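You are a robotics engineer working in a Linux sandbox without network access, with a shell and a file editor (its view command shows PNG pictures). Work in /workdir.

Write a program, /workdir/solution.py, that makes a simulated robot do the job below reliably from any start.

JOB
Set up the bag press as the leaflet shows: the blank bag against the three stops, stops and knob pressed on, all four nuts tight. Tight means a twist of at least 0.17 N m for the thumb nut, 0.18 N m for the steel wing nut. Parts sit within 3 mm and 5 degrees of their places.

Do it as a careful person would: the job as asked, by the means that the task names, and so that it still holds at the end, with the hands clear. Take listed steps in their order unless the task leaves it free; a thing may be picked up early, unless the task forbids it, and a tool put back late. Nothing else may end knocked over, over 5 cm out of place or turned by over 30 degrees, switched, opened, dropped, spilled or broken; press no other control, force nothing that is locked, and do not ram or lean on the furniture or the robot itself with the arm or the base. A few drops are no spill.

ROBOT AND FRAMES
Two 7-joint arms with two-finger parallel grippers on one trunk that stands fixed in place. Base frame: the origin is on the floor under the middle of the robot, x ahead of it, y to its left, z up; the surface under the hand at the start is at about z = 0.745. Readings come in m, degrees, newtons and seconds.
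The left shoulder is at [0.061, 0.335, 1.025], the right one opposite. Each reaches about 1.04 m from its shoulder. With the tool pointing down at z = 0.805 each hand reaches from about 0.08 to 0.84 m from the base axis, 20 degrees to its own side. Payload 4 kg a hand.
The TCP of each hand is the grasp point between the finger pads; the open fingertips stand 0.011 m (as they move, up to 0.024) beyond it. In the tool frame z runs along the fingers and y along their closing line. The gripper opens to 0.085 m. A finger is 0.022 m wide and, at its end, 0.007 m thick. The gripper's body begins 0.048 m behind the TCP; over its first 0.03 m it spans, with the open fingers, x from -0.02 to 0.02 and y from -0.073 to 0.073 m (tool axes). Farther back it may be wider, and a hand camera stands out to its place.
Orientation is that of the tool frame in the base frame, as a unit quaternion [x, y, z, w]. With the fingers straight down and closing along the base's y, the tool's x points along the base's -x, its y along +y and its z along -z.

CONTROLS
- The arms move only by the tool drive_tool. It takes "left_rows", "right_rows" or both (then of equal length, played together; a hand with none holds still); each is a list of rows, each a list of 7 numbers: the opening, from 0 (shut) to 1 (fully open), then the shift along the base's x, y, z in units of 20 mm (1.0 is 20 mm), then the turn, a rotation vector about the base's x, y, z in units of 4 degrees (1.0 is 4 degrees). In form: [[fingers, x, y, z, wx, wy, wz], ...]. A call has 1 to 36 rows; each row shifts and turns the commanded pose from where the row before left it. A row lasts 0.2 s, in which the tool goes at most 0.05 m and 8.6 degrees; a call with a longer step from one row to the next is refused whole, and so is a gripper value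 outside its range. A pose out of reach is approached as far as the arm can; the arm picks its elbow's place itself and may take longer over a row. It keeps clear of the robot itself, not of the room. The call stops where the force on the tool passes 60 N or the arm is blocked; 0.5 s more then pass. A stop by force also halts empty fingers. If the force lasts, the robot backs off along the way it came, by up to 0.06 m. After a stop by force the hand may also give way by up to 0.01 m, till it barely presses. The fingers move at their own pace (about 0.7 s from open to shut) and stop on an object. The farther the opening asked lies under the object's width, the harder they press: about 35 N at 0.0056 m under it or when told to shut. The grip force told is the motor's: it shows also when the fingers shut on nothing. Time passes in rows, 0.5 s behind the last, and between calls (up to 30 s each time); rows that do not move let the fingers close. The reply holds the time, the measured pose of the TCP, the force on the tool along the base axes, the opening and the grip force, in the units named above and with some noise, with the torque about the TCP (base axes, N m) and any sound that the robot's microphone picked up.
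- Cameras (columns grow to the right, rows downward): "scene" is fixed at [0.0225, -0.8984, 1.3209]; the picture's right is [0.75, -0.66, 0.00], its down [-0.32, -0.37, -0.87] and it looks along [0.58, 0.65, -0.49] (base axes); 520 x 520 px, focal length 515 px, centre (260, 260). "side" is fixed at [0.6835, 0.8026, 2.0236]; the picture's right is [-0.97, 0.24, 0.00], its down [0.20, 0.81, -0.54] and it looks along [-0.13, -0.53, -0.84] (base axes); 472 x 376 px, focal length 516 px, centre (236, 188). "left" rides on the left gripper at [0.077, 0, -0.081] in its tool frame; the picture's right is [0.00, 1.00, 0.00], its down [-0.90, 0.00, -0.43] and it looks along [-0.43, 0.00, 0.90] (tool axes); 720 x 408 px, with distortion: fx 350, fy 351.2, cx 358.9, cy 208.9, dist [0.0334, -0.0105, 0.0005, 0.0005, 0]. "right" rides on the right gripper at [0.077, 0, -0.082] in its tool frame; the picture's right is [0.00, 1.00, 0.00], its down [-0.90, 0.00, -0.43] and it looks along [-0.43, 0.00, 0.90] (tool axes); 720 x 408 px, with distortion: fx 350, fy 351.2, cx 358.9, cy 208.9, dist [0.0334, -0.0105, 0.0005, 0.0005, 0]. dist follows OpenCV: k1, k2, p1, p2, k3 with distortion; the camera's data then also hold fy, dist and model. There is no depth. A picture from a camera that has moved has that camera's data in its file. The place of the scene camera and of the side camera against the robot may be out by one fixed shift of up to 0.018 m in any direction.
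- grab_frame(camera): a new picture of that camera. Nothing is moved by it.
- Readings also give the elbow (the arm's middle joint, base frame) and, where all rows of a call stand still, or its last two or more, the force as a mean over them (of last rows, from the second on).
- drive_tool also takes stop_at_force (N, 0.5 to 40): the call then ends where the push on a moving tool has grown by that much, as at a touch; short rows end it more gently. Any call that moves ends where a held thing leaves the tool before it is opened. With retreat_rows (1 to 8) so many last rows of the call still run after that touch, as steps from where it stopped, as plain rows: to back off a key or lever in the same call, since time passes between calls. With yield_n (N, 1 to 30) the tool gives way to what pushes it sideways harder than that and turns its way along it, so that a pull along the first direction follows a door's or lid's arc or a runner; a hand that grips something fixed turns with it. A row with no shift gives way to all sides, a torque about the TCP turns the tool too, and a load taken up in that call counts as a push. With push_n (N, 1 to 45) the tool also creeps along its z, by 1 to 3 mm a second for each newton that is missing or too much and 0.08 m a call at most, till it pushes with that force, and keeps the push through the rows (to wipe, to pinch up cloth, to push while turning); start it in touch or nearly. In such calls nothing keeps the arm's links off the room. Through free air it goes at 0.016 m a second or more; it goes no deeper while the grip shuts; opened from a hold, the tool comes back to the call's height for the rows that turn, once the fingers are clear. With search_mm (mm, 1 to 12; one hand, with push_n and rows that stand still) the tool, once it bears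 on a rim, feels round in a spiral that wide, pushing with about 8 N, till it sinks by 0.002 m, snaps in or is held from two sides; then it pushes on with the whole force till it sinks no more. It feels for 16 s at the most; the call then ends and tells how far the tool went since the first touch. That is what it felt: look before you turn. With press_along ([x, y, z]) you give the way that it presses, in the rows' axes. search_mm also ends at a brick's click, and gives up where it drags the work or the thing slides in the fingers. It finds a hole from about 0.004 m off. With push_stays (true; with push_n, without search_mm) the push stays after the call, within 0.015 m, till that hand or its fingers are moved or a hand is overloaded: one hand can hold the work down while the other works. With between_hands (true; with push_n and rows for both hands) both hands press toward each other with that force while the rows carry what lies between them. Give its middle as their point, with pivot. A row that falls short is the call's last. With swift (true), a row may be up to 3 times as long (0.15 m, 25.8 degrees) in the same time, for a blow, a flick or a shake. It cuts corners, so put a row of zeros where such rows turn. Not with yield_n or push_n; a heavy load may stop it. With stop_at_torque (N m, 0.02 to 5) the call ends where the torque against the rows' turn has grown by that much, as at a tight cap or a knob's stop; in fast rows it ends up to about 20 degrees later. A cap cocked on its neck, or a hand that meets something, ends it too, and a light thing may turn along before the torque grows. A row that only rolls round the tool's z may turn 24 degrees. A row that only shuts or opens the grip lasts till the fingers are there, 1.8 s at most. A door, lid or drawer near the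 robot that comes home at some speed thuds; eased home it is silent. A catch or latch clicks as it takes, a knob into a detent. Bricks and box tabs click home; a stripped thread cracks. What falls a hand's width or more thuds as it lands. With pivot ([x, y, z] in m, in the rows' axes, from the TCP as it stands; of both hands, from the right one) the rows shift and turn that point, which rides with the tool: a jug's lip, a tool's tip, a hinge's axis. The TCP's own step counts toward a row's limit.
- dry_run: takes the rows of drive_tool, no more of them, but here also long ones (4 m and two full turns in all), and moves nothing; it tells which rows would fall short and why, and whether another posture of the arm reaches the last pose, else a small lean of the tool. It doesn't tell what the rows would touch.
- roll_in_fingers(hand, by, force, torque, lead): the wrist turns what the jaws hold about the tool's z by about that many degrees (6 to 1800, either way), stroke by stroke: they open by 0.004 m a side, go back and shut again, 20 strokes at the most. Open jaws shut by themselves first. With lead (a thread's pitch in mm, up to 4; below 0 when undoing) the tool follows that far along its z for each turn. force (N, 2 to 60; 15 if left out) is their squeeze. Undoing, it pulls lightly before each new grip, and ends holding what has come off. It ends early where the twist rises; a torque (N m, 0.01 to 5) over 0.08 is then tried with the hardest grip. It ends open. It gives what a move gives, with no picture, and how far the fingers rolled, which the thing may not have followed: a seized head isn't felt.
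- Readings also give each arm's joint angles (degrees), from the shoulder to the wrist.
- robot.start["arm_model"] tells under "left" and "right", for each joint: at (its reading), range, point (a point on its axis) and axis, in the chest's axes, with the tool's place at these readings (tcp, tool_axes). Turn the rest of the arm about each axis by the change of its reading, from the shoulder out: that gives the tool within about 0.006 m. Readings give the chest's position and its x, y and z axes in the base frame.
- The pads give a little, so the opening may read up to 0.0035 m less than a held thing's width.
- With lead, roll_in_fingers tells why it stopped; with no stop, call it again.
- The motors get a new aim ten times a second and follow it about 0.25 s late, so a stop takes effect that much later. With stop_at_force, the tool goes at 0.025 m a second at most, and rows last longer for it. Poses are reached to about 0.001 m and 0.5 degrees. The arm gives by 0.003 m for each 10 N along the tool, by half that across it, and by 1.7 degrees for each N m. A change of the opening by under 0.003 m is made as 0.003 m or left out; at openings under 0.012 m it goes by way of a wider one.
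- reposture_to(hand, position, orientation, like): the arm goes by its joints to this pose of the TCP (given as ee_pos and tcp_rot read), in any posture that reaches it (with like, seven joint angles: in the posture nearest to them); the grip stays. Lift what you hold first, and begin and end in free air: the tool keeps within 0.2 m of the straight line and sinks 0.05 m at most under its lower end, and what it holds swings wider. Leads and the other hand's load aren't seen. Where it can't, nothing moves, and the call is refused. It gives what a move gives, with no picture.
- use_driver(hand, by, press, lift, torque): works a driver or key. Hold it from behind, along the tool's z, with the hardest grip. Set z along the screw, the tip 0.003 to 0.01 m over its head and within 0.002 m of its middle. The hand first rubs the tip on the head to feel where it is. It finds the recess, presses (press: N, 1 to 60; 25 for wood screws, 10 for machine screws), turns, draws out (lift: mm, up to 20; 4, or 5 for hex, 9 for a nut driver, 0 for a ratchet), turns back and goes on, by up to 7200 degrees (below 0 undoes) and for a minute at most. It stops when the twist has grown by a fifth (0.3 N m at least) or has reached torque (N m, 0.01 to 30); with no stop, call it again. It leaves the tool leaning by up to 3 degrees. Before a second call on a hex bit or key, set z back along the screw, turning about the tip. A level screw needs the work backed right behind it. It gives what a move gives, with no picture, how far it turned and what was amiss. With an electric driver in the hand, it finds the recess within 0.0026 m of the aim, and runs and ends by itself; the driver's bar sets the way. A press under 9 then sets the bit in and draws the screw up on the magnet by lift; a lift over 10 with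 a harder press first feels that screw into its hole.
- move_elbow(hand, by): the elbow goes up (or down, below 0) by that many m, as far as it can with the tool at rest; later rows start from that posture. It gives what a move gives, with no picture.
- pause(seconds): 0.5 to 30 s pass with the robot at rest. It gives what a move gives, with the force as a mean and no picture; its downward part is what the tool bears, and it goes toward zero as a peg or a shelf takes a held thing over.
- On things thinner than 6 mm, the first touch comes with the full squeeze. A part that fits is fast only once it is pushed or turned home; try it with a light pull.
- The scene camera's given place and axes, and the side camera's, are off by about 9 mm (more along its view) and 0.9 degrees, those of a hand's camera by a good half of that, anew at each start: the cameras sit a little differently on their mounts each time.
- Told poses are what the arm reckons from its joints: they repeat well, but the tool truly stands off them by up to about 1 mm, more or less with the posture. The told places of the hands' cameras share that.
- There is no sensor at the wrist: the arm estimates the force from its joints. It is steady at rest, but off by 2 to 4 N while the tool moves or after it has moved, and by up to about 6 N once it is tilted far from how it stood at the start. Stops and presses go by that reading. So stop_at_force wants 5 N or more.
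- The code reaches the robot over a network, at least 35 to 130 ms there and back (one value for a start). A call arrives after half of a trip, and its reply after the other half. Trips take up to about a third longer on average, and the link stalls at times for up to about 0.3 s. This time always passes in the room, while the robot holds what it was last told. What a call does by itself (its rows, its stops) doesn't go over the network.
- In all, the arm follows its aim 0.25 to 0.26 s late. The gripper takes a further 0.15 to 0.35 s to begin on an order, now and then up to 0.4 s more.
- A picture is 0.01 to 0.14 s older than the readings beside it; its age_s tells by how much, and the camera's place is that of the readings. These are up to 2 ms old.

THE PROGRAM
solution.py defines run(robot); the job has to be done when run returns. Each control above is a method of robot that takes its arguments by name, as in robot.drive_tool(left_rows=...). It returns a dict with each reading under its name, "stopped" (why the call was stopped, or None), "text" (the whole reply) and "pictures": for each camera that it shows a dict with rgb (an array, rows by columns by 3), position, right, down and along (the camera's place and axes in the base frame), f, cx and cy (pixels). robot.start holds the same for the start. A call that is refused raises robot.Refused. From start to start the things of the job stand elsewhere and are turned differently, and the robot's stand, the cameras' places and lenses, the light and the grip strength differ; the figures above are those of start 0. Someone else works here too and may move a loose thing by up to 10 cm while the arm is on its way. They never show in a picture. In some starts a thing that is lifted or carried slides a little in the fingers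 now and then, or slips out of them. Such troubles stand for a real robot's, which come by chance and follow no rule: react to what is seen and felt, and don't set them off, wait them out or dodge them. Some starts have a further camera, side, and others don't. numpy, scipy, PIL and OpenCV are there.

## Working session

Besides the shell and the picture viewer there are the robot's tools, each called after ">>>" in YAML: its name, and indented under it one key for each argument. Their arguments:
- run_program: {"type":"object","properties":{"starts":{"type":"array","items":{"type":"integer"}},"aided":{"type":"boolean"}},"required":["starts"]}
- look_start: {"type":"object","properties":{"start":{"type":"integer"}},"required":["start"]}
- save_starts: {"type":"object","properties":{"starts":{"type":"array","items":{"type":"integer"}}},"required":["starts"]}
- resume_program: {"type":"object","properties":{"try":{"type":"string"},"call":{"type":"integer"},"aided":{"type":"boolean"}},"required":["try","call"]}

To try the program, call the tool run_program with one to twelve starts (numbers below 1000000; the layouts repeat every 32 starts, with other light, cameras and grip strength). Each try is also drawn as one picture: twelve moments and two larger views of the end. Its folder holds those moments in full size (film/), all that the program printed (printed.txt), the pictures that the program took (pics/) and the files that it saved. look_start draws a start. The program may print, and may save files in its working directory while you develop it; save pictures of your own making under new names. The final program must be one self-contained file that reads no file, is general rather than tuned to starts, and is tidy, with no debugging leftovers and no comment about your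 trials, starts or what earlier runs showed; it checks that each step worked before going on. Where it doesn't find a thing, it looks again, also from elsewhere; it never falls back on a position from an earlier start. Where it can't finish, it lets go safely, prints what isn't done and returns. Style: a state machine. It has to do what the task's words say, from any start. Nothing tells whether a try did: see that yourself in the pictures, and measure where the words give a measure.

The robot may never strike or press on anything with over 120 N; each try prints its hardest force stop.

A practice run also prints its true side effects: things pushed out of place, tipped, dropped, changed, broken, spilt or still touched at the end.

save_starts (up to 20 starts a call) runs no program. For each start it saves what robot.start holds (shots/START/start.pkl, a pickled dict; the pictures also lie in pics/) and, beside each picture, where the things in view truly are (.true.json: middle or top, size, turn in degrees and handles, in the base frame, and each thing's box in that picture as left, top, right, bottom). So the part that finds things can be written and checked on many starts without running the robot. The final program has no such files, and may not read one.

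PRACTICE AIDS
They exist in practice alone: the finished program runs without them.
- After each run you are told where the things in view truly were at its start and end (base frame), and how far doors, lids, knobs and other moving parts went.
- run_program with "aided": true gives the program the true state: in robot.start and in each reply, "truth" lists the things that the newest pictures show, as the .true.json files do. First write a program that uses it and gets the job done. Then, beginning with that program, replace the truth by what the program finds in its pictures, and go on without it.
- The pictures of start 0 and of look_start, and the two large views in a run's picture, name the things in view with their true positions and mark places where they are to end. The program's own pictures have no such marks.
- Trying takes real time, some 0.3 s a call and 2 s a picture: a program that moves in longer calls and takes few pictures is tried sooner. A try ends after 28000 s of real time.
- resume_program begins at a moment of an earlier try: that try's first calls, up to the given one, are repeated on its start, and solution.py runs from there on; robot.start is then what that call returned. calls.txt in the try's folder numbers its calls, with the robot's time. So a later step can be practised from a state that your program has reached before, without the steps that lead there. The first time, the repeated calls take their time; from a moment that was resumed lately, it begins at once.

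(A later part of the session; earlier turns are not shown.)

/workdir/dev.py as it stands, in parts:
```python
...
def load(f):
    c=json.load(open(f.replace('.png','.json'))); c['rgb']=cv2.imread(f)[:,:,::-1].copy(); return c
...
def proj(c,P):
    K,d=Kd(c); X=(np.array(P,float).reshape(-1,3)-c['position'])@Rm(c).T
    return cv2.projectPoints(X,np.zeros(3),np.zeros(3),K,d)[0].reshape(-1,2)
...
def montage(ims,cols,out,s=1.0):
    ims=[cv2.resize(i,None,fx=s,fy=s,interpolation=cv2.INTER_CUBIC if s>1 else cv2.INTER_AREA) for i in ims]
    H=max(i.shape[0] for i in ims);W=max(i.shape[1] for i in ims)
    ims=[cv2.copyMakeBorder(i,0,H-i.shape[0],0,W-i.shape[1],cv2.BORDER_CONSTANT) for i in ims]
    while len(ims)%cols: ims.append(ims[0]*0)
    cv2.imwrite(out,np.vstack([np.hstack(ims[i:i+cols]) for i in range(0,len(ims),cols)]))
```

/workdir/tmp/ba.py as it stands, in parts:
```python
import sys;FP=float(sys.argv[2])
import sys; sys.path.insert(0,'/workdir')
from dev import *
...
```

```bash
cd /workdir; mkdir -p src; cat > src/a_geom.py <<'E'
"""Sets up the bag press as its leaflet shows.

The program is a state machine.  Every state does one thing, checks the outcome
in the hand cameras' pictures or by touch, and names the state that follows.
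Lengths are in metres and angles in degrees, unless a name says otherwise.
"""
import itertools

import cv2
import numpy as np
from scipy.spatial import ConvexHull
from scipy.spatial.transform import Rotation

MM = 1e-3
X, Y, Z = np.eye(3)


# ---------------------------------------------------------------- poses

def unit(v):
    return v / np.maximum(np.linalg.norm(v, axis=-1, keepdims=True), 1e-12)


def turn(axis, degrees):
    return Rotation.from_rotvec(np.radians(degrees) * np.asarray(axis, float)).as_matrix()


def rotation_vector(matrix):
    return Rotation.from_matrix(matrix).as_rotvec(degrees=True)


def wrap(degrees, period=360.0):
    return (degrees + period / 2) % period - period / 2


def heading(v):
    return float(np.degrees(np.arctan2(v[1], v[0])))


def angle_between(a, b):
    return float(np.degrees(np.arccos(np.clip(unit(a) @ unit(b), -1, 1))))


class Pose:
    """A rigid motion; `a @ b` chains two of them and `a(points)` maps points."""

    def __init__(self, p=(0, 0, 0), R=np.eye(3)):
        self.p, self.R = np.array(p, float), np.array(R, float)

    def __matmul__(self, other):
        return Pose(self(other.p), self.R @ other.R)

    def __call__(self, points):
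        return np.asarray(points, float) @ self.R.T + self.p

    @property
    def inv(self):
        return Pose(-self.p @ self.R, self.R.T)

    @property
    def yaw(self):
        return heading(self.R[:, 0])

    @property
    def tilt(self):
        return angle_between(self.R[:, 2], Z)

    def shifted(self, by):
        return Pose(self.p + by, self.R)

    def raised(self, by):
        return self.shifted(by * Z)

    def turned(self, R, about):
        return Pose(about + R @ (self.p - about), R @ self.R)


def placed(x=0.0, y=0.0, z=0.0, yaw=0.0):
    return Pose((x, y, z), turn(Z, yaw))


# ---------------------------------------------------------------- shapes

def box(x0, x1, y0, y1, z0, z1):
    return np.array(list(itertools.product((x0, x1), (y0, y1), (z0, z1))), float)


def lathe(profile, at=(0, 0), sides=24, axes=(0, 1, 2)):
    """Corners of a turned body; the profile lists (radius, height)."""
    a = np.arange(sides) * 2 * np.pi / sides
    points = np.zeros((len(profile) * sides, 3))
    points[:, axes] = np.vstack([np.c_[at[0] + r * np.cos(a), at[1] + r * np.sin(a), np.full(sides, h)]
                                 for r, h in profile])
    return points


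def slab(outline, y0, y1):
    """Corners of a plate whose outline is drawn in x and z."""
    return np.array([(x, y, z) for x, z in outline for y in (y0, y1)], float)


def disc(centre, normal, radius):
    return np.array(centre, float) * MM, np.array(normal, float), radius * MM


class Shape:
    """A union of convex pieces (corners in mm) with round marks, such as holes, on its faces."""

    def __init__(self, pieces, marks=(), step=1.5):
        self.pieces = [np.asarray(p) * MM for p in pieces]
        self.corners = np.vstack(self.pieces)
        self.centre = (self.corners.min(0) + self.corners.max(0)) / 2
        self.radius = np.linalg.norm(self.corners - self.centre, axis=1).max()
        hulls = [ConvexHull(p) for p in self.pieces]
        self.planes = [np.unique(h.equations.round(7), axis=0) for h in hulls]
        rows = [row for h in hulls for row in self._creases(h, step * MM)]
        rows = np.array(rows)
        rows = rows[self._is_crease(rows[:, :3], rows[:, 3:6], rows[:, 6:9])]
        rings = [row for mark in marks for row in self._ring(*mark)]
        self.is_mark = np.arange(len(rows) + len(rings)) >= len(rows)
        rows = np.vstack([rows] + rings)
        self.points, self.tangents, self.n1, self.n2 = (rows[:, i:i + 3] for i in (0, 3, 6, 9))
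        self.weights = rows[:, 12] / (step * MM)
        self.smooth = ((self.n1 * self.n2).sum(1) > np.cos(np.radians(35))) & ~self.is_mark

    @staticmethod
    def _creases(hull, step):
        for i, (face, neighbours) in enumerate(zip(hull.simplices, hull.neighbors)):
            for k, j in enumerate(neighbours):
                n1, n2 = hull.equations[i, :3], hull.equations[j, :3]
                if j > i and n1 @ n2 < 0.9999:
                    a, b = hull.points[np.delete(face, k)]
                    length = np.linalg.norm(b - a)
                    count = max(1, round(length / step))
                    for s in (np.arange(count) + 0.5) / count:
                        yield np.r_[a + s * (b - a), (b - a) / length, n1, n2, length / count]

    def _is_crease(self, points, tangents, normals):
        """Drops edges that are buried, or are mere seams between two pieces."""
        across = np.cross(tangents, normals)
        filled = np.zeros(len(points))
        for a in np.radians(np.arange(7.5, 360, 15)):
            filled += self.contains(points + 0.1 * MM * (np.cos(a) * normals + np.sin(a) * across))
        owners = sum((points @ p[:, :3].T + p[:, 3]).max(1) < 0.02 * MM for p in self.planes)
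        return (owners == 1) | ((filled != 12) & (filled != 24))

    @staticmethod
    def _ring(centre, normal, radius):
        u = unit(np.cross(normal, (0.6, 0.7, 0.4)))
        v = np.cross(normal, u)
        for a in np.arange(16) * np.pi / 8:
            out = np.cos(a) * u + np.sin(a) * v
            yield np.r_[centre + radius * out, np.cross(normal, out), normal, normal, 1.5 * MM]

    def contains(self, points, margin=0.0):
        inside = np.zeros(len(points), bool)
        for p in self.planes:
            inside |= (points @ p[:, :3].T + p[:, 3]).max(1) < margin
        return inside

    def hides(self, points, eye, margin=-0.05 * MM):
        """Which of the points this shape hides from the eye (both in its own frame)."""
        hidden = np.zeros(len(points), bool)
        for p in self.planes:
            here = points @ p[:, :3].T + p[:, 3] - margin
            rate = p[:, :3] @ eye + p[:, 3] - margin - here
            t = -here / np.where(np.abs(rate) < 1e-12, 1e-12, rate)
            enter = np.where(rate < 0, t, 0).max(1)
            leave = np.where(rate >= 0, t, 1).min(1)
            hidden |= np.maximum(enter, 0) < np.minimum(leave, 1)
        return hidden

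    def visible(self, eye):
        """Indices of the edge points that show as edges from the eye."""
        sight = unit(eye - self.points)
        a, b = (sight * self.n1).sum(1), (sight * self.n2).sum(1)
        shown = np.flatnonzero(np.where(self.smooth, a * b < 0, np.maximum(a, b) > np.where(self.is_mark, 0.3, 0.02)))
        return shown[~self.hides(self.points[shown], eye)]


# ---------------------------------------------------------------- pictures

class View:
    """A picture with its camera; `mount` corrects the camera's told place."""

    def __init__(self, picture, mount=Pose()):
        axes = np.array([picture["right"], picture["down"], picture["along"]], float).T
        self.told = Pose(picture["position"], Rotation.from_matrix(axes).as_matrix())
        self.pose = self.told @ mount
        self.rgb = np.ascontiguousarray(picture["rgb"])
        self.focal = np.array([picture["f"], picture.get("fy", picture["f"])])
        self.middle = np.array([picture["cx"], picture["cy"]])
        self.dist = np.array(picture.get("dist", np.zeros(5)), float)
        self.size = np.array(self.rgb.shape[1::-1])
        self.log = np.log(cv2.GaussianBlur(self.rgb.astype(np.float32), (0, 0), 0.7) + 20)
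        self.blockers = []

    def project(self, points):
        local = (np.asarray(points, float) - self.pose.p) @ self.pose.R
        depth = np.maximum(local[..., 2], 1e-3)
        x, y = np.clip(local[..., 0] / depth, -2, 2), np.clip(local[..., 1] / depth, -2, 2)
        k1, k2, p1, p2, _ = self.dist
        r2 = np.minimum(x * x + y * y, 3)
        gain = 1 + k1 * r2 + k2 * r2 * r2
        return np.stack([x * gain + 2 * p1 * x * y + p2 * (r2 + 2 * x * x),
                         y * gain + 2 * p2 * x * y + p1 * (r2 + 2 * y * y)], -1) * self.focal + self.middle

    def normalised(self, pixels):
        K = np.array([[self.focal[0], 0, self.middle[0]], [0, self.focal[1], self.middle[1]], [0, 0, 1]])
        return cv2.undistortPoints(np.array(pixels, float).reshape(-1, 1, 2), K, self.dist).reshape(-1, 2)

    def on_level(self, pixels, z):
        n = self.normalised(pixels)
        rays = np.c_[n, np.ones(len(n))] @ self.pose.R.T
        return self.pose.p + rays * ((z - self.pose.p[2]) / np.minimum(rays[:, 2], -1e-3))[:, None]

    def within(self, pixels, border=3):
        return ((pixels > border) & (pixels < self.size - 1 - border)).all(-1)

    def sees(self, points, border=3):
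        """Which points lie in the picture and behind none of the known things in the way."""
        seen = self.within(self.project(points), border)
        for shape, pose, margin in self.blockers:
            back = pose.inv
            seen &= ~shape.hides(back(points), back(self.pose.p), margin)
        return seen

    def sample(self, pixels, image=None):
        pixels = pixels.astype(np.float32)
        return cv2.remap(self.log if image is None else image, pixels[..., 0], pixels[..., 1],
                         cv2.INTER_LINEAR, borderMode=cv2.BORDER_REPLICATE)

    def silhouette(self, shape, pose, origin=(0, 0), size=None):
        mask = np.zeros((self.size if size is None else size)[::-1], np.uint8)
        for piece in shape.pieces:
            pixels = np.round((self.project(pose(piece)) - origin) * 8).astype(np.int32)
            cv2.fillConvexPoly(mask, cv2.convexHull(pixels), 1, cv2.LINE_8, 3)
        return mask


# ---------------------------------------------------------------- fitting shapes to edges

EDGE_CONTRAST = 0.06


def shown_edges(view, shape, pose):
    """The shape's visible edge points: indices, places, pixels and normals in the picture."""
    index = shape.visible(pose.inv(view.pose.p))
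    index = index[view.sees(pose(shape.points[index]))]
    points = pose(shape.points[index])
    pixels = view.project(points)
    along = unit(view.project(points + 0.1 * MM * shape.tangents[index] @ pose.R.T) - pixels)
    return index, points, pixels, along[:, ::-1] * (1, -1)


def edge_offsets(view, pixels, normals, reach):
    """Looks across each expected edge: how far off the real one lies, and its contrast."""
    steps = np.arange(-reach - 1.5, reach + 1.6, 0.5)
    line = pixels[:, None] + steps[:, None] * normals[:, None]
    along = (normals[:, ::-1] * (1, -1))[:, None]
    profile = sum(view.sample(line + k * along) for k in (-1, 0, 1)) / 3
    slope = np.linalg.norm(profile[:, 2:] - profile[:, :-2], axis=2) / np.sqrt(3)
    steps = steps[2:-2]
    before, mid, after = slope[:, :-2], slope[:, 1:-1], slope[:, 2:]
    merit = mid / (mid + EDGE_CONTRAST) * np.exp(-0.5 * (steps / reach) ** 2) * ((mid >= before) & (mid > after))
    row, best = np.arange(len(mid)), merit.argmax(1)
    before, mid, after = before[row, best], mid[row, best], after[row, best]
    fine = 0.25 * (after - before) / np.maximum(2 * mid - before - after, 1e-6)
    return steps[best] + np.clip(fine, -0.25, 0.25), mid * (merit[row, best] > 0)


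def edge_score(views, shape, pose):
    """The share of the shape's visible edges that the pictures bear out, from 0 to 1."""
    good = total = 0.0
    for view in views:
        index, _, pixels, normals = shown_edges(view, shape, pose)
        if len(index):
            offset, contrast = edge_offsets(view, pixels, normals, 2)
            merit = contrast ** 2 / (contrast ** 2 + (0.5 * EDGE_CONTRAST) ** 2) * np.exp(-0.5 * (offset / 0.8) ** 2)
            good += merit @ shape.weights[index]
            total += shape.weights[index].sum()
    return good / (total + 3)


def fit(views, shape, pose, slack, reaches=(6, 4, 3, 2, 2), axes=np.eye(3), anchor=None):
    """Moves the shape onto the edges in the pictures.

    `slack` tells how far it may stray from the anchor: mm along the three axes, degrees about them.
    """
    anchor = anchor or pose
    stiffness = 1 / (np.array(slack, float) * np.r_[[MM] * 3, [np.pi / 180] * 3]) ** 2
    for reach in reaches:
        centre = pose(shape.centre)
        rates, offsets, weights = [], [], []
        for view in views:
            index, points, pixels, normals = shown_edges(view, shape, pose)
            if len(index):
                offset, contrast = edge_offsets(view, pixels, normals, reach)
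                rate = np.stack([((view.project(points + 1e-5 * a) - pixels) * normals).sum(1) for a in np.eye(3)], 1) / 1e-5
                rates.append(np.c_[rate @ axes, np.cross(points - centre, rate) @ axes])
                offsets.append(offset)
                weights.append(shape.weights[index] * contrast ** 2 / (contrast ** 2 + EDGE_CONTRAST ** 2))
        if not rates:
            break
        J, offset, weight = np.vstack(rates), np.concatenate(offsets), np.concatenate(weights)
        strayed = np.r_[(centre - anchor(shape.centre)) @ axes, np.radians(rotation_vector(pose.R @ anchor.R.T)) @ axes]
        step = np.zeros(6)
        for scale in reach * np.array([0.7, 0.4, 0.25, 0.25]):
            w = weight / (1 + ((offset - J @ step) / scale) ** 2) ** 2
            step = np.linalg.solve(J.T @ (J * w[:, None]) + np.diag(stiffness), J.T @ (w * offset) - stiffness * strayed)
        pose = pose.turned(Rotation.from_rotvec(axes @ step[3:]).as_matrix(), centre).shifted(axes @ step[:3])
    return pose
E
cat > meas.py <<'E'
import sys,pickle; sys.path.insert(0,'/workdir'); sys.path.insert(0,'/workdir/src')
from a_geom import *
from dev import montage, load
def baviews(h): 
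    V=[View(c) for c in pickle.load(open(f'/workdir/tmp/ba_{h}.pkl','rb'))]
    return V
def draw(view,shape,pose,s=4,pad=10,extra=(),gain=1.0):
    uv=view.project(pose(shape.corners)); lo=np.maximum(uv.min(0)-pad,0).astype(int); hi=np.minimum(uv.max(0)+pad,view.size).astype(int)
    if (hi<=lo+2).any(): return np.zeros((10,10,3),np.uint8)
    if s>20: s=s/max(hi-lo)
    im=cv2.resize(cv2.convertScaleAbs(view.rgb[lo[1]:hi[1],lo[0]:hi[0],::-1],alpha=gain),None,fx=s,fy=s,interpolation=cv2.INTER_CUBIC)
    for sh,po in [(shape,pose)]+list(extra):
      for p in shown_edges(view,sh,po)[2]:
        cv2.circle(im,tuple(np.round(((p-lo+0.5)*s-0.5)*8).astype(int)),8,(255,0,255),-1,cv2.LINE_AA,3)
    return im
def near(V,shape,pose,n=6,dmax=0.3,vmax=275):
    c=pose(shape.centre); L=[v for v in V if v.within(v.project(c),20) and v.project(c)[1]<vmax and np.linalg.norm(v.pose.p-c)<dmax]
    return sorted(L,key=lambda v:np.linalg.norm(v.pose.p-c))[:n]
def tune(build,th,insts,slack=(5,5,5,.01,.01,5),passes=3,fixed=(),rng=(1.5,0.7,0.4)):
    th=dict(th)
    for it in range(passes):
        sh=build(**th)
        insts=[(V,fit(V,sh,p,slack,(8,6,4,3,2,2) if it==0 else (3,2,2))) for V,p in insts]
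        for k in th:
            if k in fixed: continue
            ds=np.linspace(-1,1,9)*rng[min(it,len(rng)-1)]; sc=[]
            for d in ds:
                s=build(**{**th,k:th[k]+d}); sc.append(sum(edge_score(V,s,p) for V,p in insts))
            th[k]=round(th[k]+ds[np.argmax(sc)],2)
    sh=build(**th)
    insts=[(V,fit(V,sh,p,slack,(2,2))) for V,p in insts]
    print({k:float(v) for k,v in th.items()})
    for V,p in insts: print('  ',len(V),np.round(p.p,4),round(p.yaw,2),round(p.tilt,2),round(edge_score(V,sh,p),3))
    return sh,insts
E
cat > tmp/g1.py <<'E'
from meas import *
V=baviews('right'); out=[]
def do(build,th,poses,**k):
    sh=build(**th); sh,I=tune(build,th,[(near(V,sh,p),p) for p in poses],**k)
    for v in I[0][0][:4]: out.append(draw(v,sh,I[0][1],350))
z=0.753
def rest(w,a,b,c,h,t,s,r): return Shape([box(-w,w,a,b,0,h),box(-w,w,b,c,0,t)],[disc((x,0,h),Z,r) for x in(-s,s)])
do(rest,dict(w=16,a=-7.5,b=7.5,c=25.5,h=22,t=4,s=8,r=3),[placed(0.611,-0.254,z,60)@placed(0,-0.009),placed(0.49,-0.466,z,-176)@placed(0,-0.009)],passes=4,rng=(2,1.5,.7,.3))
def block(w,a,b,c,d,h,t,s,r): return Shape([box(-w,w,b,a,0,h),box(-w,w,c,b,0,t),box(-w,w,d,c,0,h)],[disc((0,y,h),Z,r) for y in(0,s)])
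do(block,dict(w=12,a=26,b=-13,c=-21,d=-30,h=21,t=12,s=17,r=3.5),[placed(0.693,-0.301,z,83)@placed(0,0.002)],passes=4,rng=(2,1.5,.7,.3))
def keeper(w,a,d,h,s,r): return Shape([box(-w,w,d,a,0,h)],[disc((0,y,h),Z,r) for y in(0,s)])
do(keeper,dict(w=12,a=25,d=-31,h=9,s=17,r=3.5),[placed(0.66,-0.431,z,-90)@placed(0,0.003)])
def jaw(w,a,d,h,b,e,r): return Shape([box(-w,w,d,a,0,h),box(-w,w,b,a,e,0)],[disc((0,0,h),Z,r)])
do(jaw,dict(w=12,a=14,d=-26,h=8,b=8,e=-8,r=3.5),[placed(0.579,y,z+.006,-90)@Pose((0,0.006,0),turn(X,13)) for y in(-0.382,-0.444)],slack=(5,5,5,3,.01,5),passes=4,rng=(2,1.5,.7,.3))
montage(out,4,'tmp/a.png')
E
time PYTHONPATH=. python3 tmp/g1.py
```

```text
Traceback (most recent call last):
  File "/workdir/tmp/g1.py", line 1, in <module>
    from meas import *
  File "/workdir/meas.py", line 2, in <module>
    from a_geom import *
  File "/workdir/src/a_geom.py", line 9, in <module>
    import cv2
ModuleNotFoundError: No module named 'cv2'

real	0m0.050s
user	0m0.037s
sys	0m0.009s
```

View /workdir/tmp/a.png

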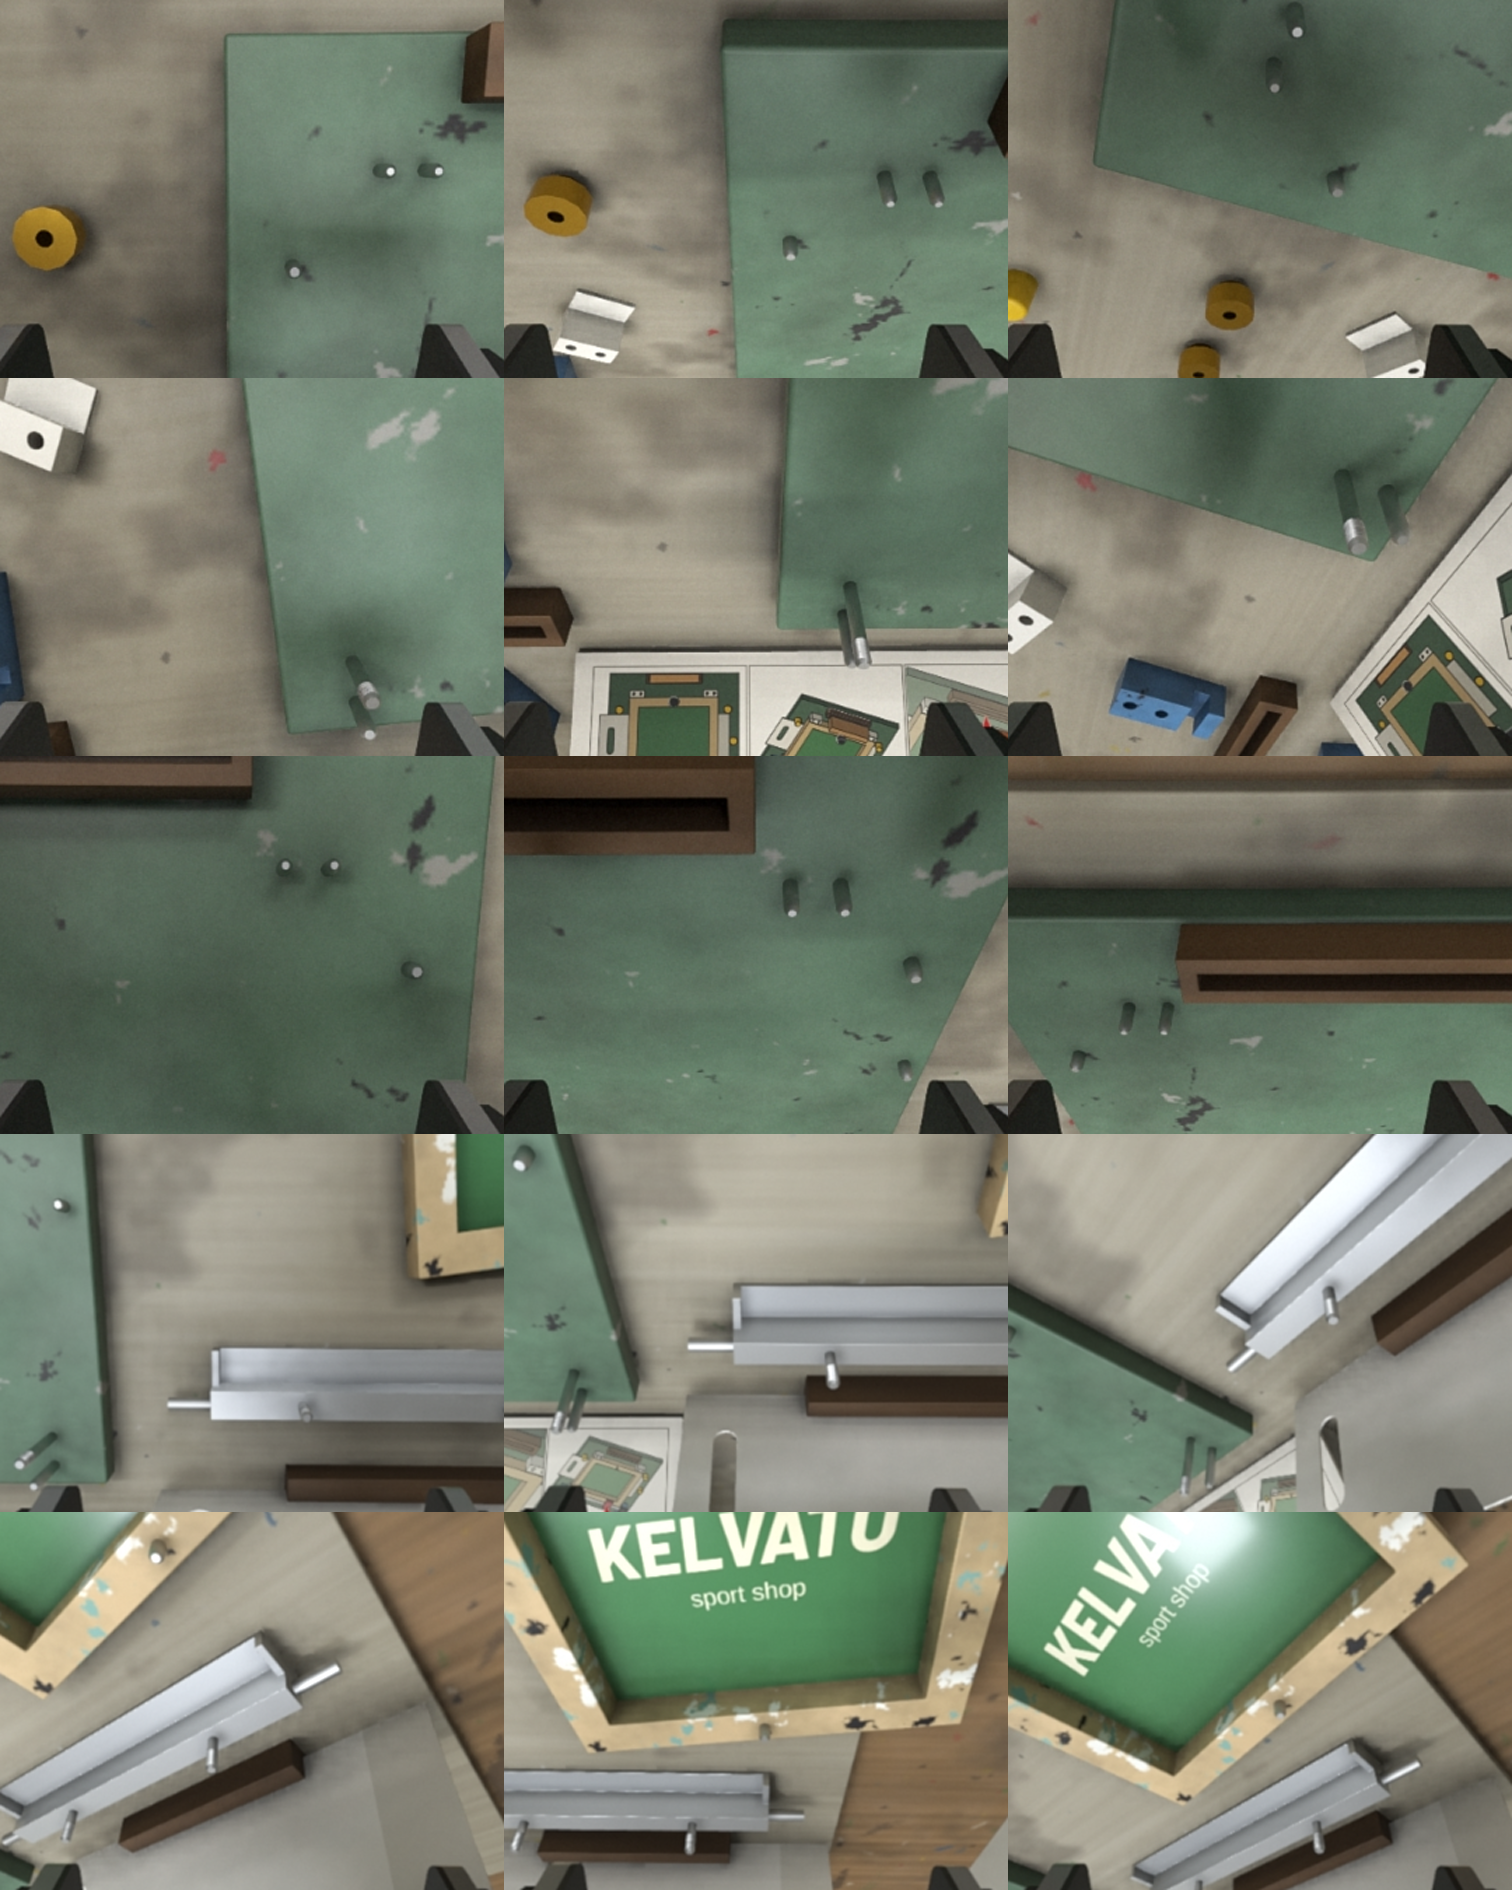

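```bash
cd /workdir; cat > py <<'E'
#!/bin/bash
rm -f /workdir/tmp/a.png
PYTHONPATH=$PYTHONPATH:/workdir:/workdir/src OMP_NUM_THREADS=1 OPENBLAS_NUM_THREADS=1 exec python3 "$@"
E
chmod +x py; time ./py tmp/g1.py
```

```text
{'w': 15.92, 'a': -7.88, 'b': 8.0, 'c': 25.0, 'h': 22.5, 't': 3.6, 's': 8.0, 'r': 2.68}
   6 [ 0.6175 -0.2583  0.7524] 60.37 0.0 0.787
   6 [ 0.4886 -0.4584  0.7525] -175.68 0.0 0.738
{'w': 11.82, 'a': 25.68, 'b': -11.5, 'c': -20.76, 'd': -30.15, 'h': 20.74, 't': 9.67, 's': 17.74, 'r': 3.1}
   6 [ 0.6903 -0.301   0.753 ] 83.44 0.0 0.782
{'w': 11.8, 'a': 24.82, 'd': -30.62, 'h': 8.72, 's': 17.18, 'r': 3.12}
   6 [ 0.6625 -0.4313  0.7531] -89.97 0.0 0.859
{'w': 11.92, 'a': 14.18, 'd': -26.0, 'h': 8.07, 'b': 8.83, 'e': -8.22, 'r': 3.2}
   6 [ 0.5846 -0.3822  0.7597] -89.93 13.0 0.769
   6 [ 0.5846 -0.4444  0.7596] -90.0 13.0 0.789
real	0m15.769s
user	0m15.389s
sys	0m0.275s
```

View /workdir/tmp/a.png

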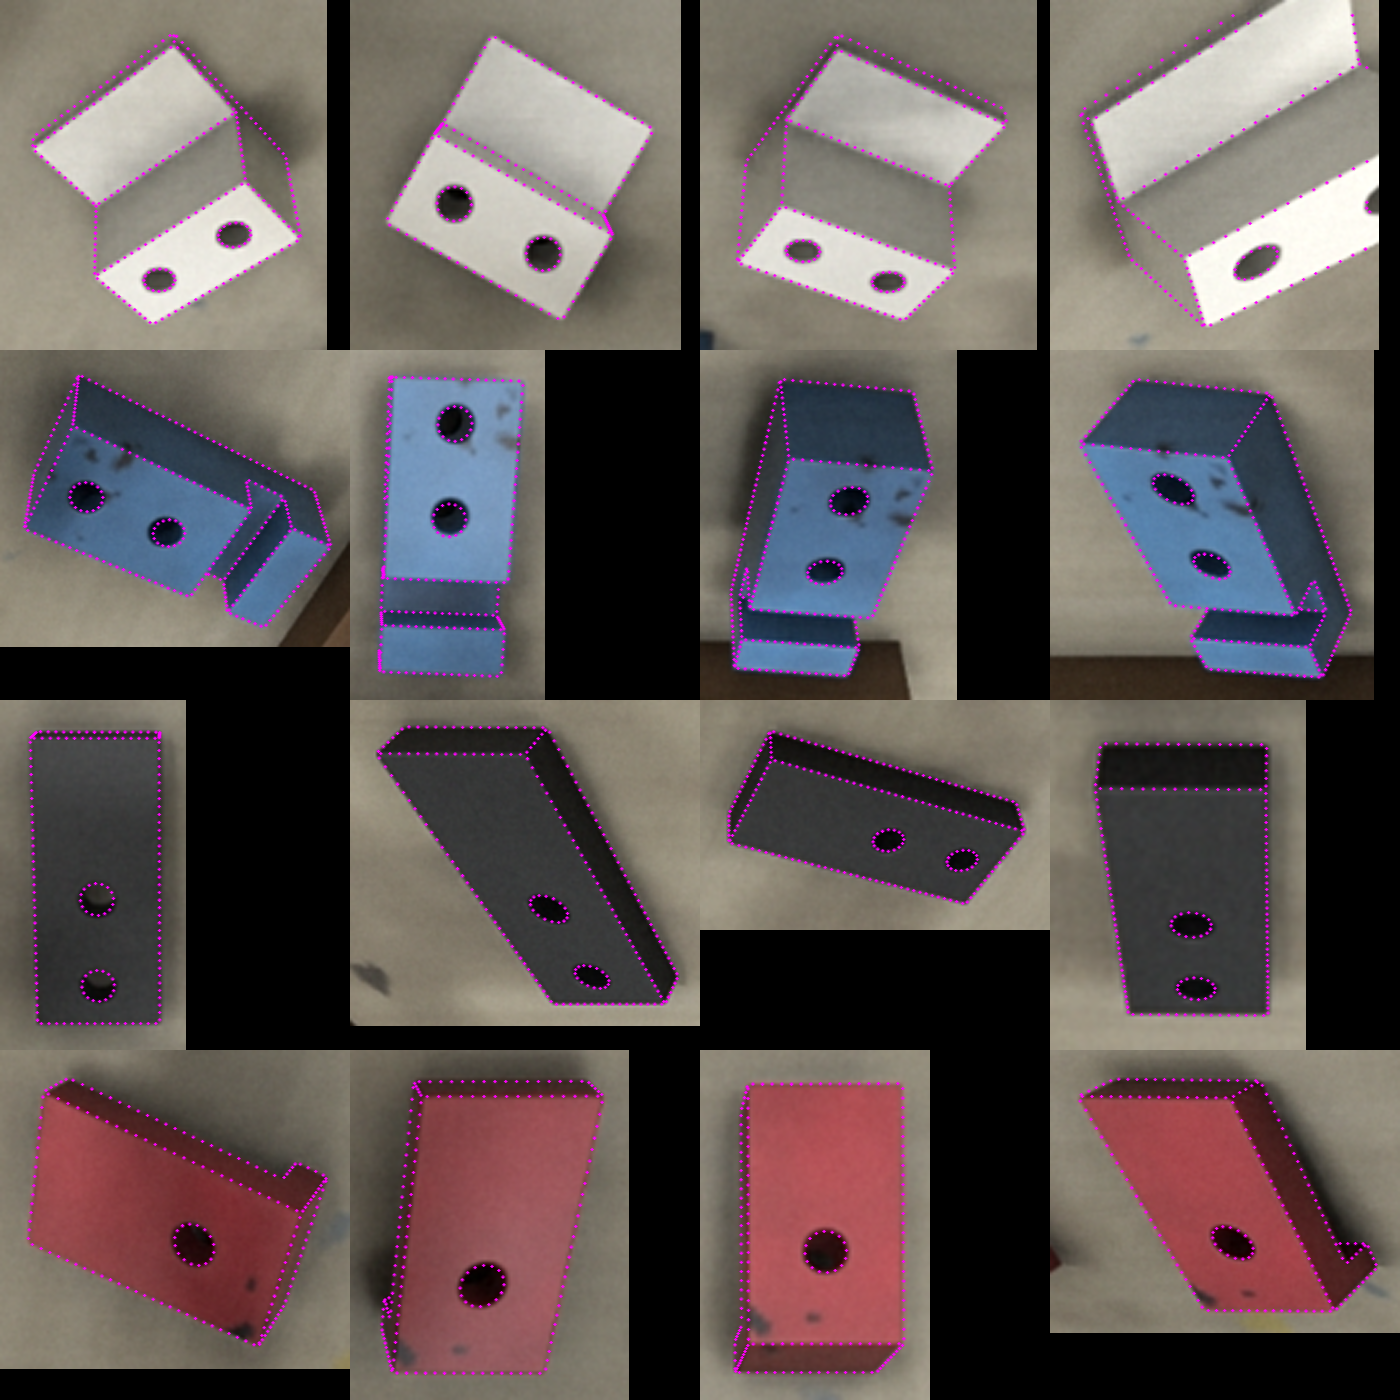

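```bash
cd /workdir; python3 - <<'E'
s=open('src/a_geom.py').read()
s=s.replace("self.log = np.log(cv2.GaussianBlur(self.rgb.astype(np.float32), (0, 0), 0.7) + 20)","self.smooth = cv2.GaussianBlur(self.rgb.astype(np.float32), (0, 0), 0.7)")
s=s.replace("self.log if image","self.smooth if image")
s=s.replace("""    slope = np.linalg.norm(profile[:, 2:] - profile[:, :-2], axis=2) / np.sqrt(3)
""","""    slope = np.linalg.norm(profile[:, 2:] - profile[:, :-2], axis=2) / np.sqrt(3)
    slope /= profile.mean((1, 2))[:, None] + 20
""")
open('src/a_geom.py','w').write(s)
E
cat >> meas.py <<'E'
def ortho(v,frame,x0,x1,y0,y1,res=0.25,grid=10,gain=1.0):
    """picture of the plane z=0 of frame; columns = x, rows = -y (mm)"""
    gx,gy=np.meshgrid(np.arange(x0,x1,res),np.arange(y1,y0,-res))
    uv=v.project(frame(np.stack([gx,gy,gx*0],-1)*MM)).astype(np.float32)
    im=cv2.convertScaleAbs(cv2.remap(v.rgb[:,:,::-1],uv[...,0],uv[...,1],cv2.INTER_CUBIC),alpha=gain)
    for x in range(int(np.ceil(x0/grid))*grid,int(x1),grid):
        c=int(round((x-x0)/res)); im[::4,c]=(0,255,255); cv2.putText(im,str(x),(c+1,10),0,0.35,(0,0,255))
    for y in range(int(np.ceil(y0/grid+.01))*grid,int(y1),grid):
        c=int(round((y1-y)/res)); im[c,::4]=(0,255,255); cv2.putText(im,str(y),(0,c-1),0,0.35,(0,0,255))
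    return im
E
cat > tmp/g2.py <<'E'
from meas import *
V=baviews('right'); L=baviews('left')
F=placed(0,0,0.7705,-90)
# frame: x = -Y, y = +X
ims=[ortho(V[0],F,-90,230,430,760,0.5,20,1.0),ortho(L[0],placed(0,0,0.773,-90),-90,230,430,760,0.5,20,1.0)]
montage(ims,2,'tmp/a.png')
E
./py tmp/g2.py
```

```text
(no output)
```

View /workdir/tmp/a.png

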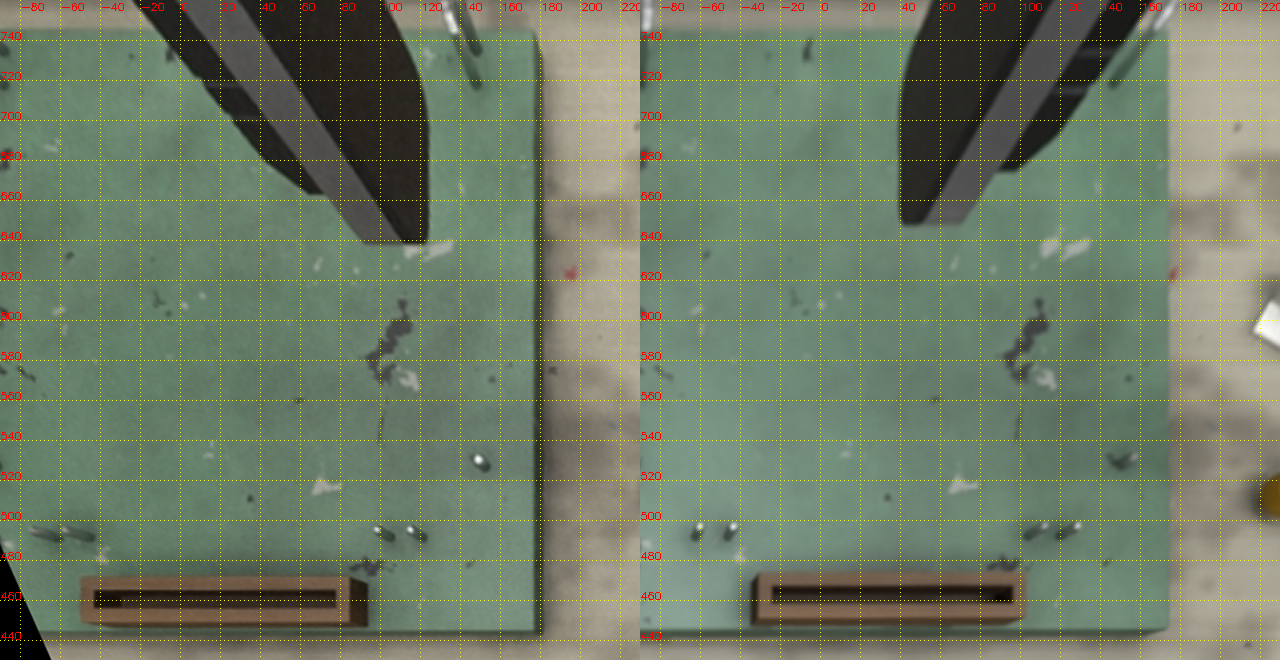

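```bash
cd /workdir; cat > tmp/g3.py <<'E'
from meas import *
V=baviews('right'); L=baviews('left'); out=[]
P=placed(0.595,-0.03,0.7705,-90)
def plate(w,d,a,b,c,h,i,j,k): return Shape([box(-w,w,-d,d,-18,0),box(-a,a,b,c,0,h),],step=4)
pl=Shape([box(-146,146,-150,150,-18,0)],step=4)
VV=[v for v in V[24:40]]
for v in V: v.size=np.array([720,275])
def plate(w,d): return Shape([box(-w,w,-d,d,-18,0)],step=4)
sh,I=tune(plate,dict(w=146,d=150),[(VV,P)],slack=(5,5,2,.01,.01,2)); P=I[0][1]
def pin(r,h,c,e): return Shape([lathe([(r,0),(r,h-c),(r-e,h)])],step=1)
def do(th,xy,fixed=()):
    I=[(near(V,pin(**th),P@placed(x*MM,y*MM),8,0.26),P@placed(x*MM,y*MM)) for x,y in xy]
    sh,I=tune(pin,th,I,slack=(3,3,.01,.01,.01,.01),passes=4,rng=(2,1,.5,.25),fixed=fixed)
    for v,p in I: print('      local',np.round(P.inv(p.p)*1e3,2))
    for v in I[0][0][:4]: out.append(draw(v,sh,I[0][1],250,gain=1.4))
do(dict(r=2.5,h=14,c=2,e=1),[(75,-102),(91,-102),(-75,-102),(-91,-102)])
do(dict(r=3,h=10,c=2,e=1),[(121,-67),(-121,-67),(-137,-2)])
do(dict(r=3,h=40,c=1.5,e=1),[(118,122),(-118,122)])
do(dict(r=3,h=29,c=2,e=1),[(118,139.5),(-118,139.5)])
montage(out,8,'tmp/a.png')
E
time ./py tmp/g3.py
```

```text
{'w': 146.18, 'd': 150.38}
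   16 [ 0.595  -0.0302  0.7708] -89.96 0.01 0.576
{'r': 2.44, 'h': 14.18, 'c': 2.25, 'e': 1.31}
   8 [ 0.4914 -0.1054  0.7708] -89.96 0.01 0.76
   7 [ 0.4914 -0.1214  0.7708] -89.96 0.01 0.753
   5 [0.4912 0.0446 0.7708] -89.96 0.01 0.743
   5 [0.4912 0.0606 0.7708] -89.96 0.01 0.787
      local [  75.15 -103.69    0.  ]
      local [  91.15 -103.71    0.  ]
      local [ -74.84 -103.73    0.  ]
      local [ -90.84 -103.72    0.  ]
{'r': 3.0, 'h': 9.06, 'c': 2.56, 'e': 1.31}
   5 [ 0.5269 -0.1524  0.7708] -89.96 0.01 0.738
   3 [0.5267 0.0916 0.7708] -89.96 0.01 0.707
   2 [0.5962 0.1047 0.7707] -89.96 0.01 0.733
      local [122.11 -68.16   0.  ]
      local [-121.86  -68.24    0.  ]
      local [-134.9     1.26    0.  ]
{'r': 2.82, 'h': 40.0, 'c': 2.06, 'e': 0.88}
   3 [ 0.7175 -0.1482  0.7708] -89.96 0.01 0.754
   2 [0.7175 0.0879 0.7707] -89.96 0.01 0.71
      local [118.11 122.45   0.  ]
      local [-117.99  122.55   -0.  ]
{'r': 2.94, 'h': 27.94, 'c': 1.81, 'e': 1.25}
   2 [ 0.7344 -0.1482  0.7708] -89.96 0.01 0.701
   2 [0.7344 0.0879 0.7707] -89.96 0.01 0.782
      local [118.09 139.27   0.  ]
      local [-118.04  139.5    -0.  ]
real	0m11.154s
user	0m10.851s
sys	0m0.267s
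```

View /workdir/tmp/a.png

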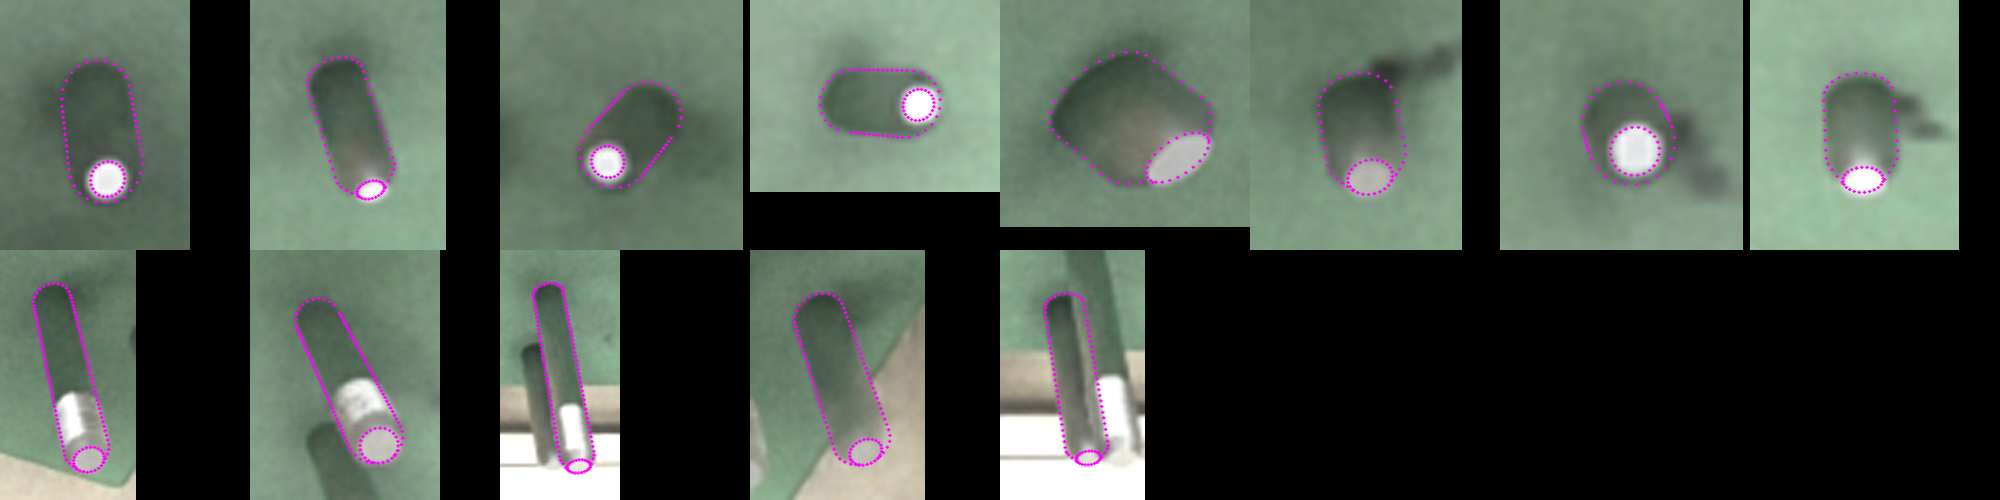

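```bash
cd /workdir
cat > tmp/g4.py <<'E'
from meas import *
V=baviews('right'); L=baviews('left'); out=[]
for v in V+L: v.size=np.array([720,280])
def do(V,build,th,poses,dmax=0.3,n=4,**k):
    sh=build(**th); sh,I=tune(build,th,[(near(V,sh,p,8,dmax),p) for p in poses],**k)
    for v in I[0][0][:n]: out.append(draw(v,sh,I[0][1],330,gain=1.2))
    return I
z=0.7528
def stop(r,h,c): return Shape([lathe([(r,0),(r,h-c),(r-c,h)])])
do(V,stop,dict(r=9,h=18,c=1),[placed(0.5,-0.412,z)],slack=(5,5,.01,.01,.01,.01),n=2)
def nut(r,h,q): return Shape([lathe([(r,0),(r,h)],sides=12)],[disc((0,0,h),Z,q)])
do(V,nut,dict(r=12,h=12,q=3),[placed(0.517,-0.245,z,-90),placed(0.517,-0.301,z,-90)],slack=(5,5,.01,.01,.01,10),rng=(3,1,.4),n=2)
from dev import tri
def T(i,uv): 
    v=V[i]; n=v.normalised(uv)[0]; return v.pose.p, v.pose.R@np.r_[n,1]
def t3(*o):
    A=np.zeros((3,3));b=np.zeros(3)
    for i,uv in o:
        p,r=T(i,uv); r=unit(r); M=np.eye(3)-np.outer(r,r); A+=M;b+=M@p
    return np.linalg.solve(A,b)
f=lambda x,y,c,r:(180+(x-540*c)/1.5,30+(y-405*r)/1.5)
W=t3((22,f(204,1846,0,4)),(23,f(748,1847,1,4))); print('wing top',W)
print(t3((22,f(144,1849,0,4)),(23,f(693,1863,1,4))))
K=V[0].on_level([(169,92)],0.775)[0]; print('knob',K)
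montage(out,4,'tmp/b.png')
ims=[ortho(V[23],Pose((W[0],W[1],z),np.array([Y,Z,X]).T),-25,25,-5,30,0.1,5,1.3),ortho(V[22],placed(W[0],W[1],z+.012,90),-25,25,-15,15,0.1,5,1.3),ortho(V[19],placed(0.55,-0.51,.748,0),-25,25,-25,20,0.1,5,1.3)]
for i in (21,24):
    v=V[i]; d=unit((v.pose.p-K)*(1,1,0)); ims.append(ortho(v,Pose((K[0],K[1],z),np.array([np.cross(Z,d),Z,d]).T),-25,25,-10,40,0.1,5,2))
ims.append(cv2.resize(cv2.imread('tmp/b.png'),(500,125)))
montage(ims,3,'tmp/a.png')
E
time ./py tmp/g4.py
```

```text
{'r': 8.72, 'h': 17.6, 'c': 0.07}
   8 [ 0.4996 -0.4124  0.7528] -0.0 0.0 0.814
{'r': 12.0, 'h': 16.2, 'q': 3.1}
   8 [ 0.5165 -0.2454  0.7528] -91.54 0.0 0.777
   8 [ 0.5166 -0.3033  0.7528] -89.9 0.0 0.775
wing top [ 0.51665842 -0.36840907  0.76459199]
[ 0.5169568  -0.386829    0.77195085]
knob [ 0.44159496 -0.45786065  0.775     ]
real	0m2.737s
user	0m2.499s
sys	0m0.247s
```

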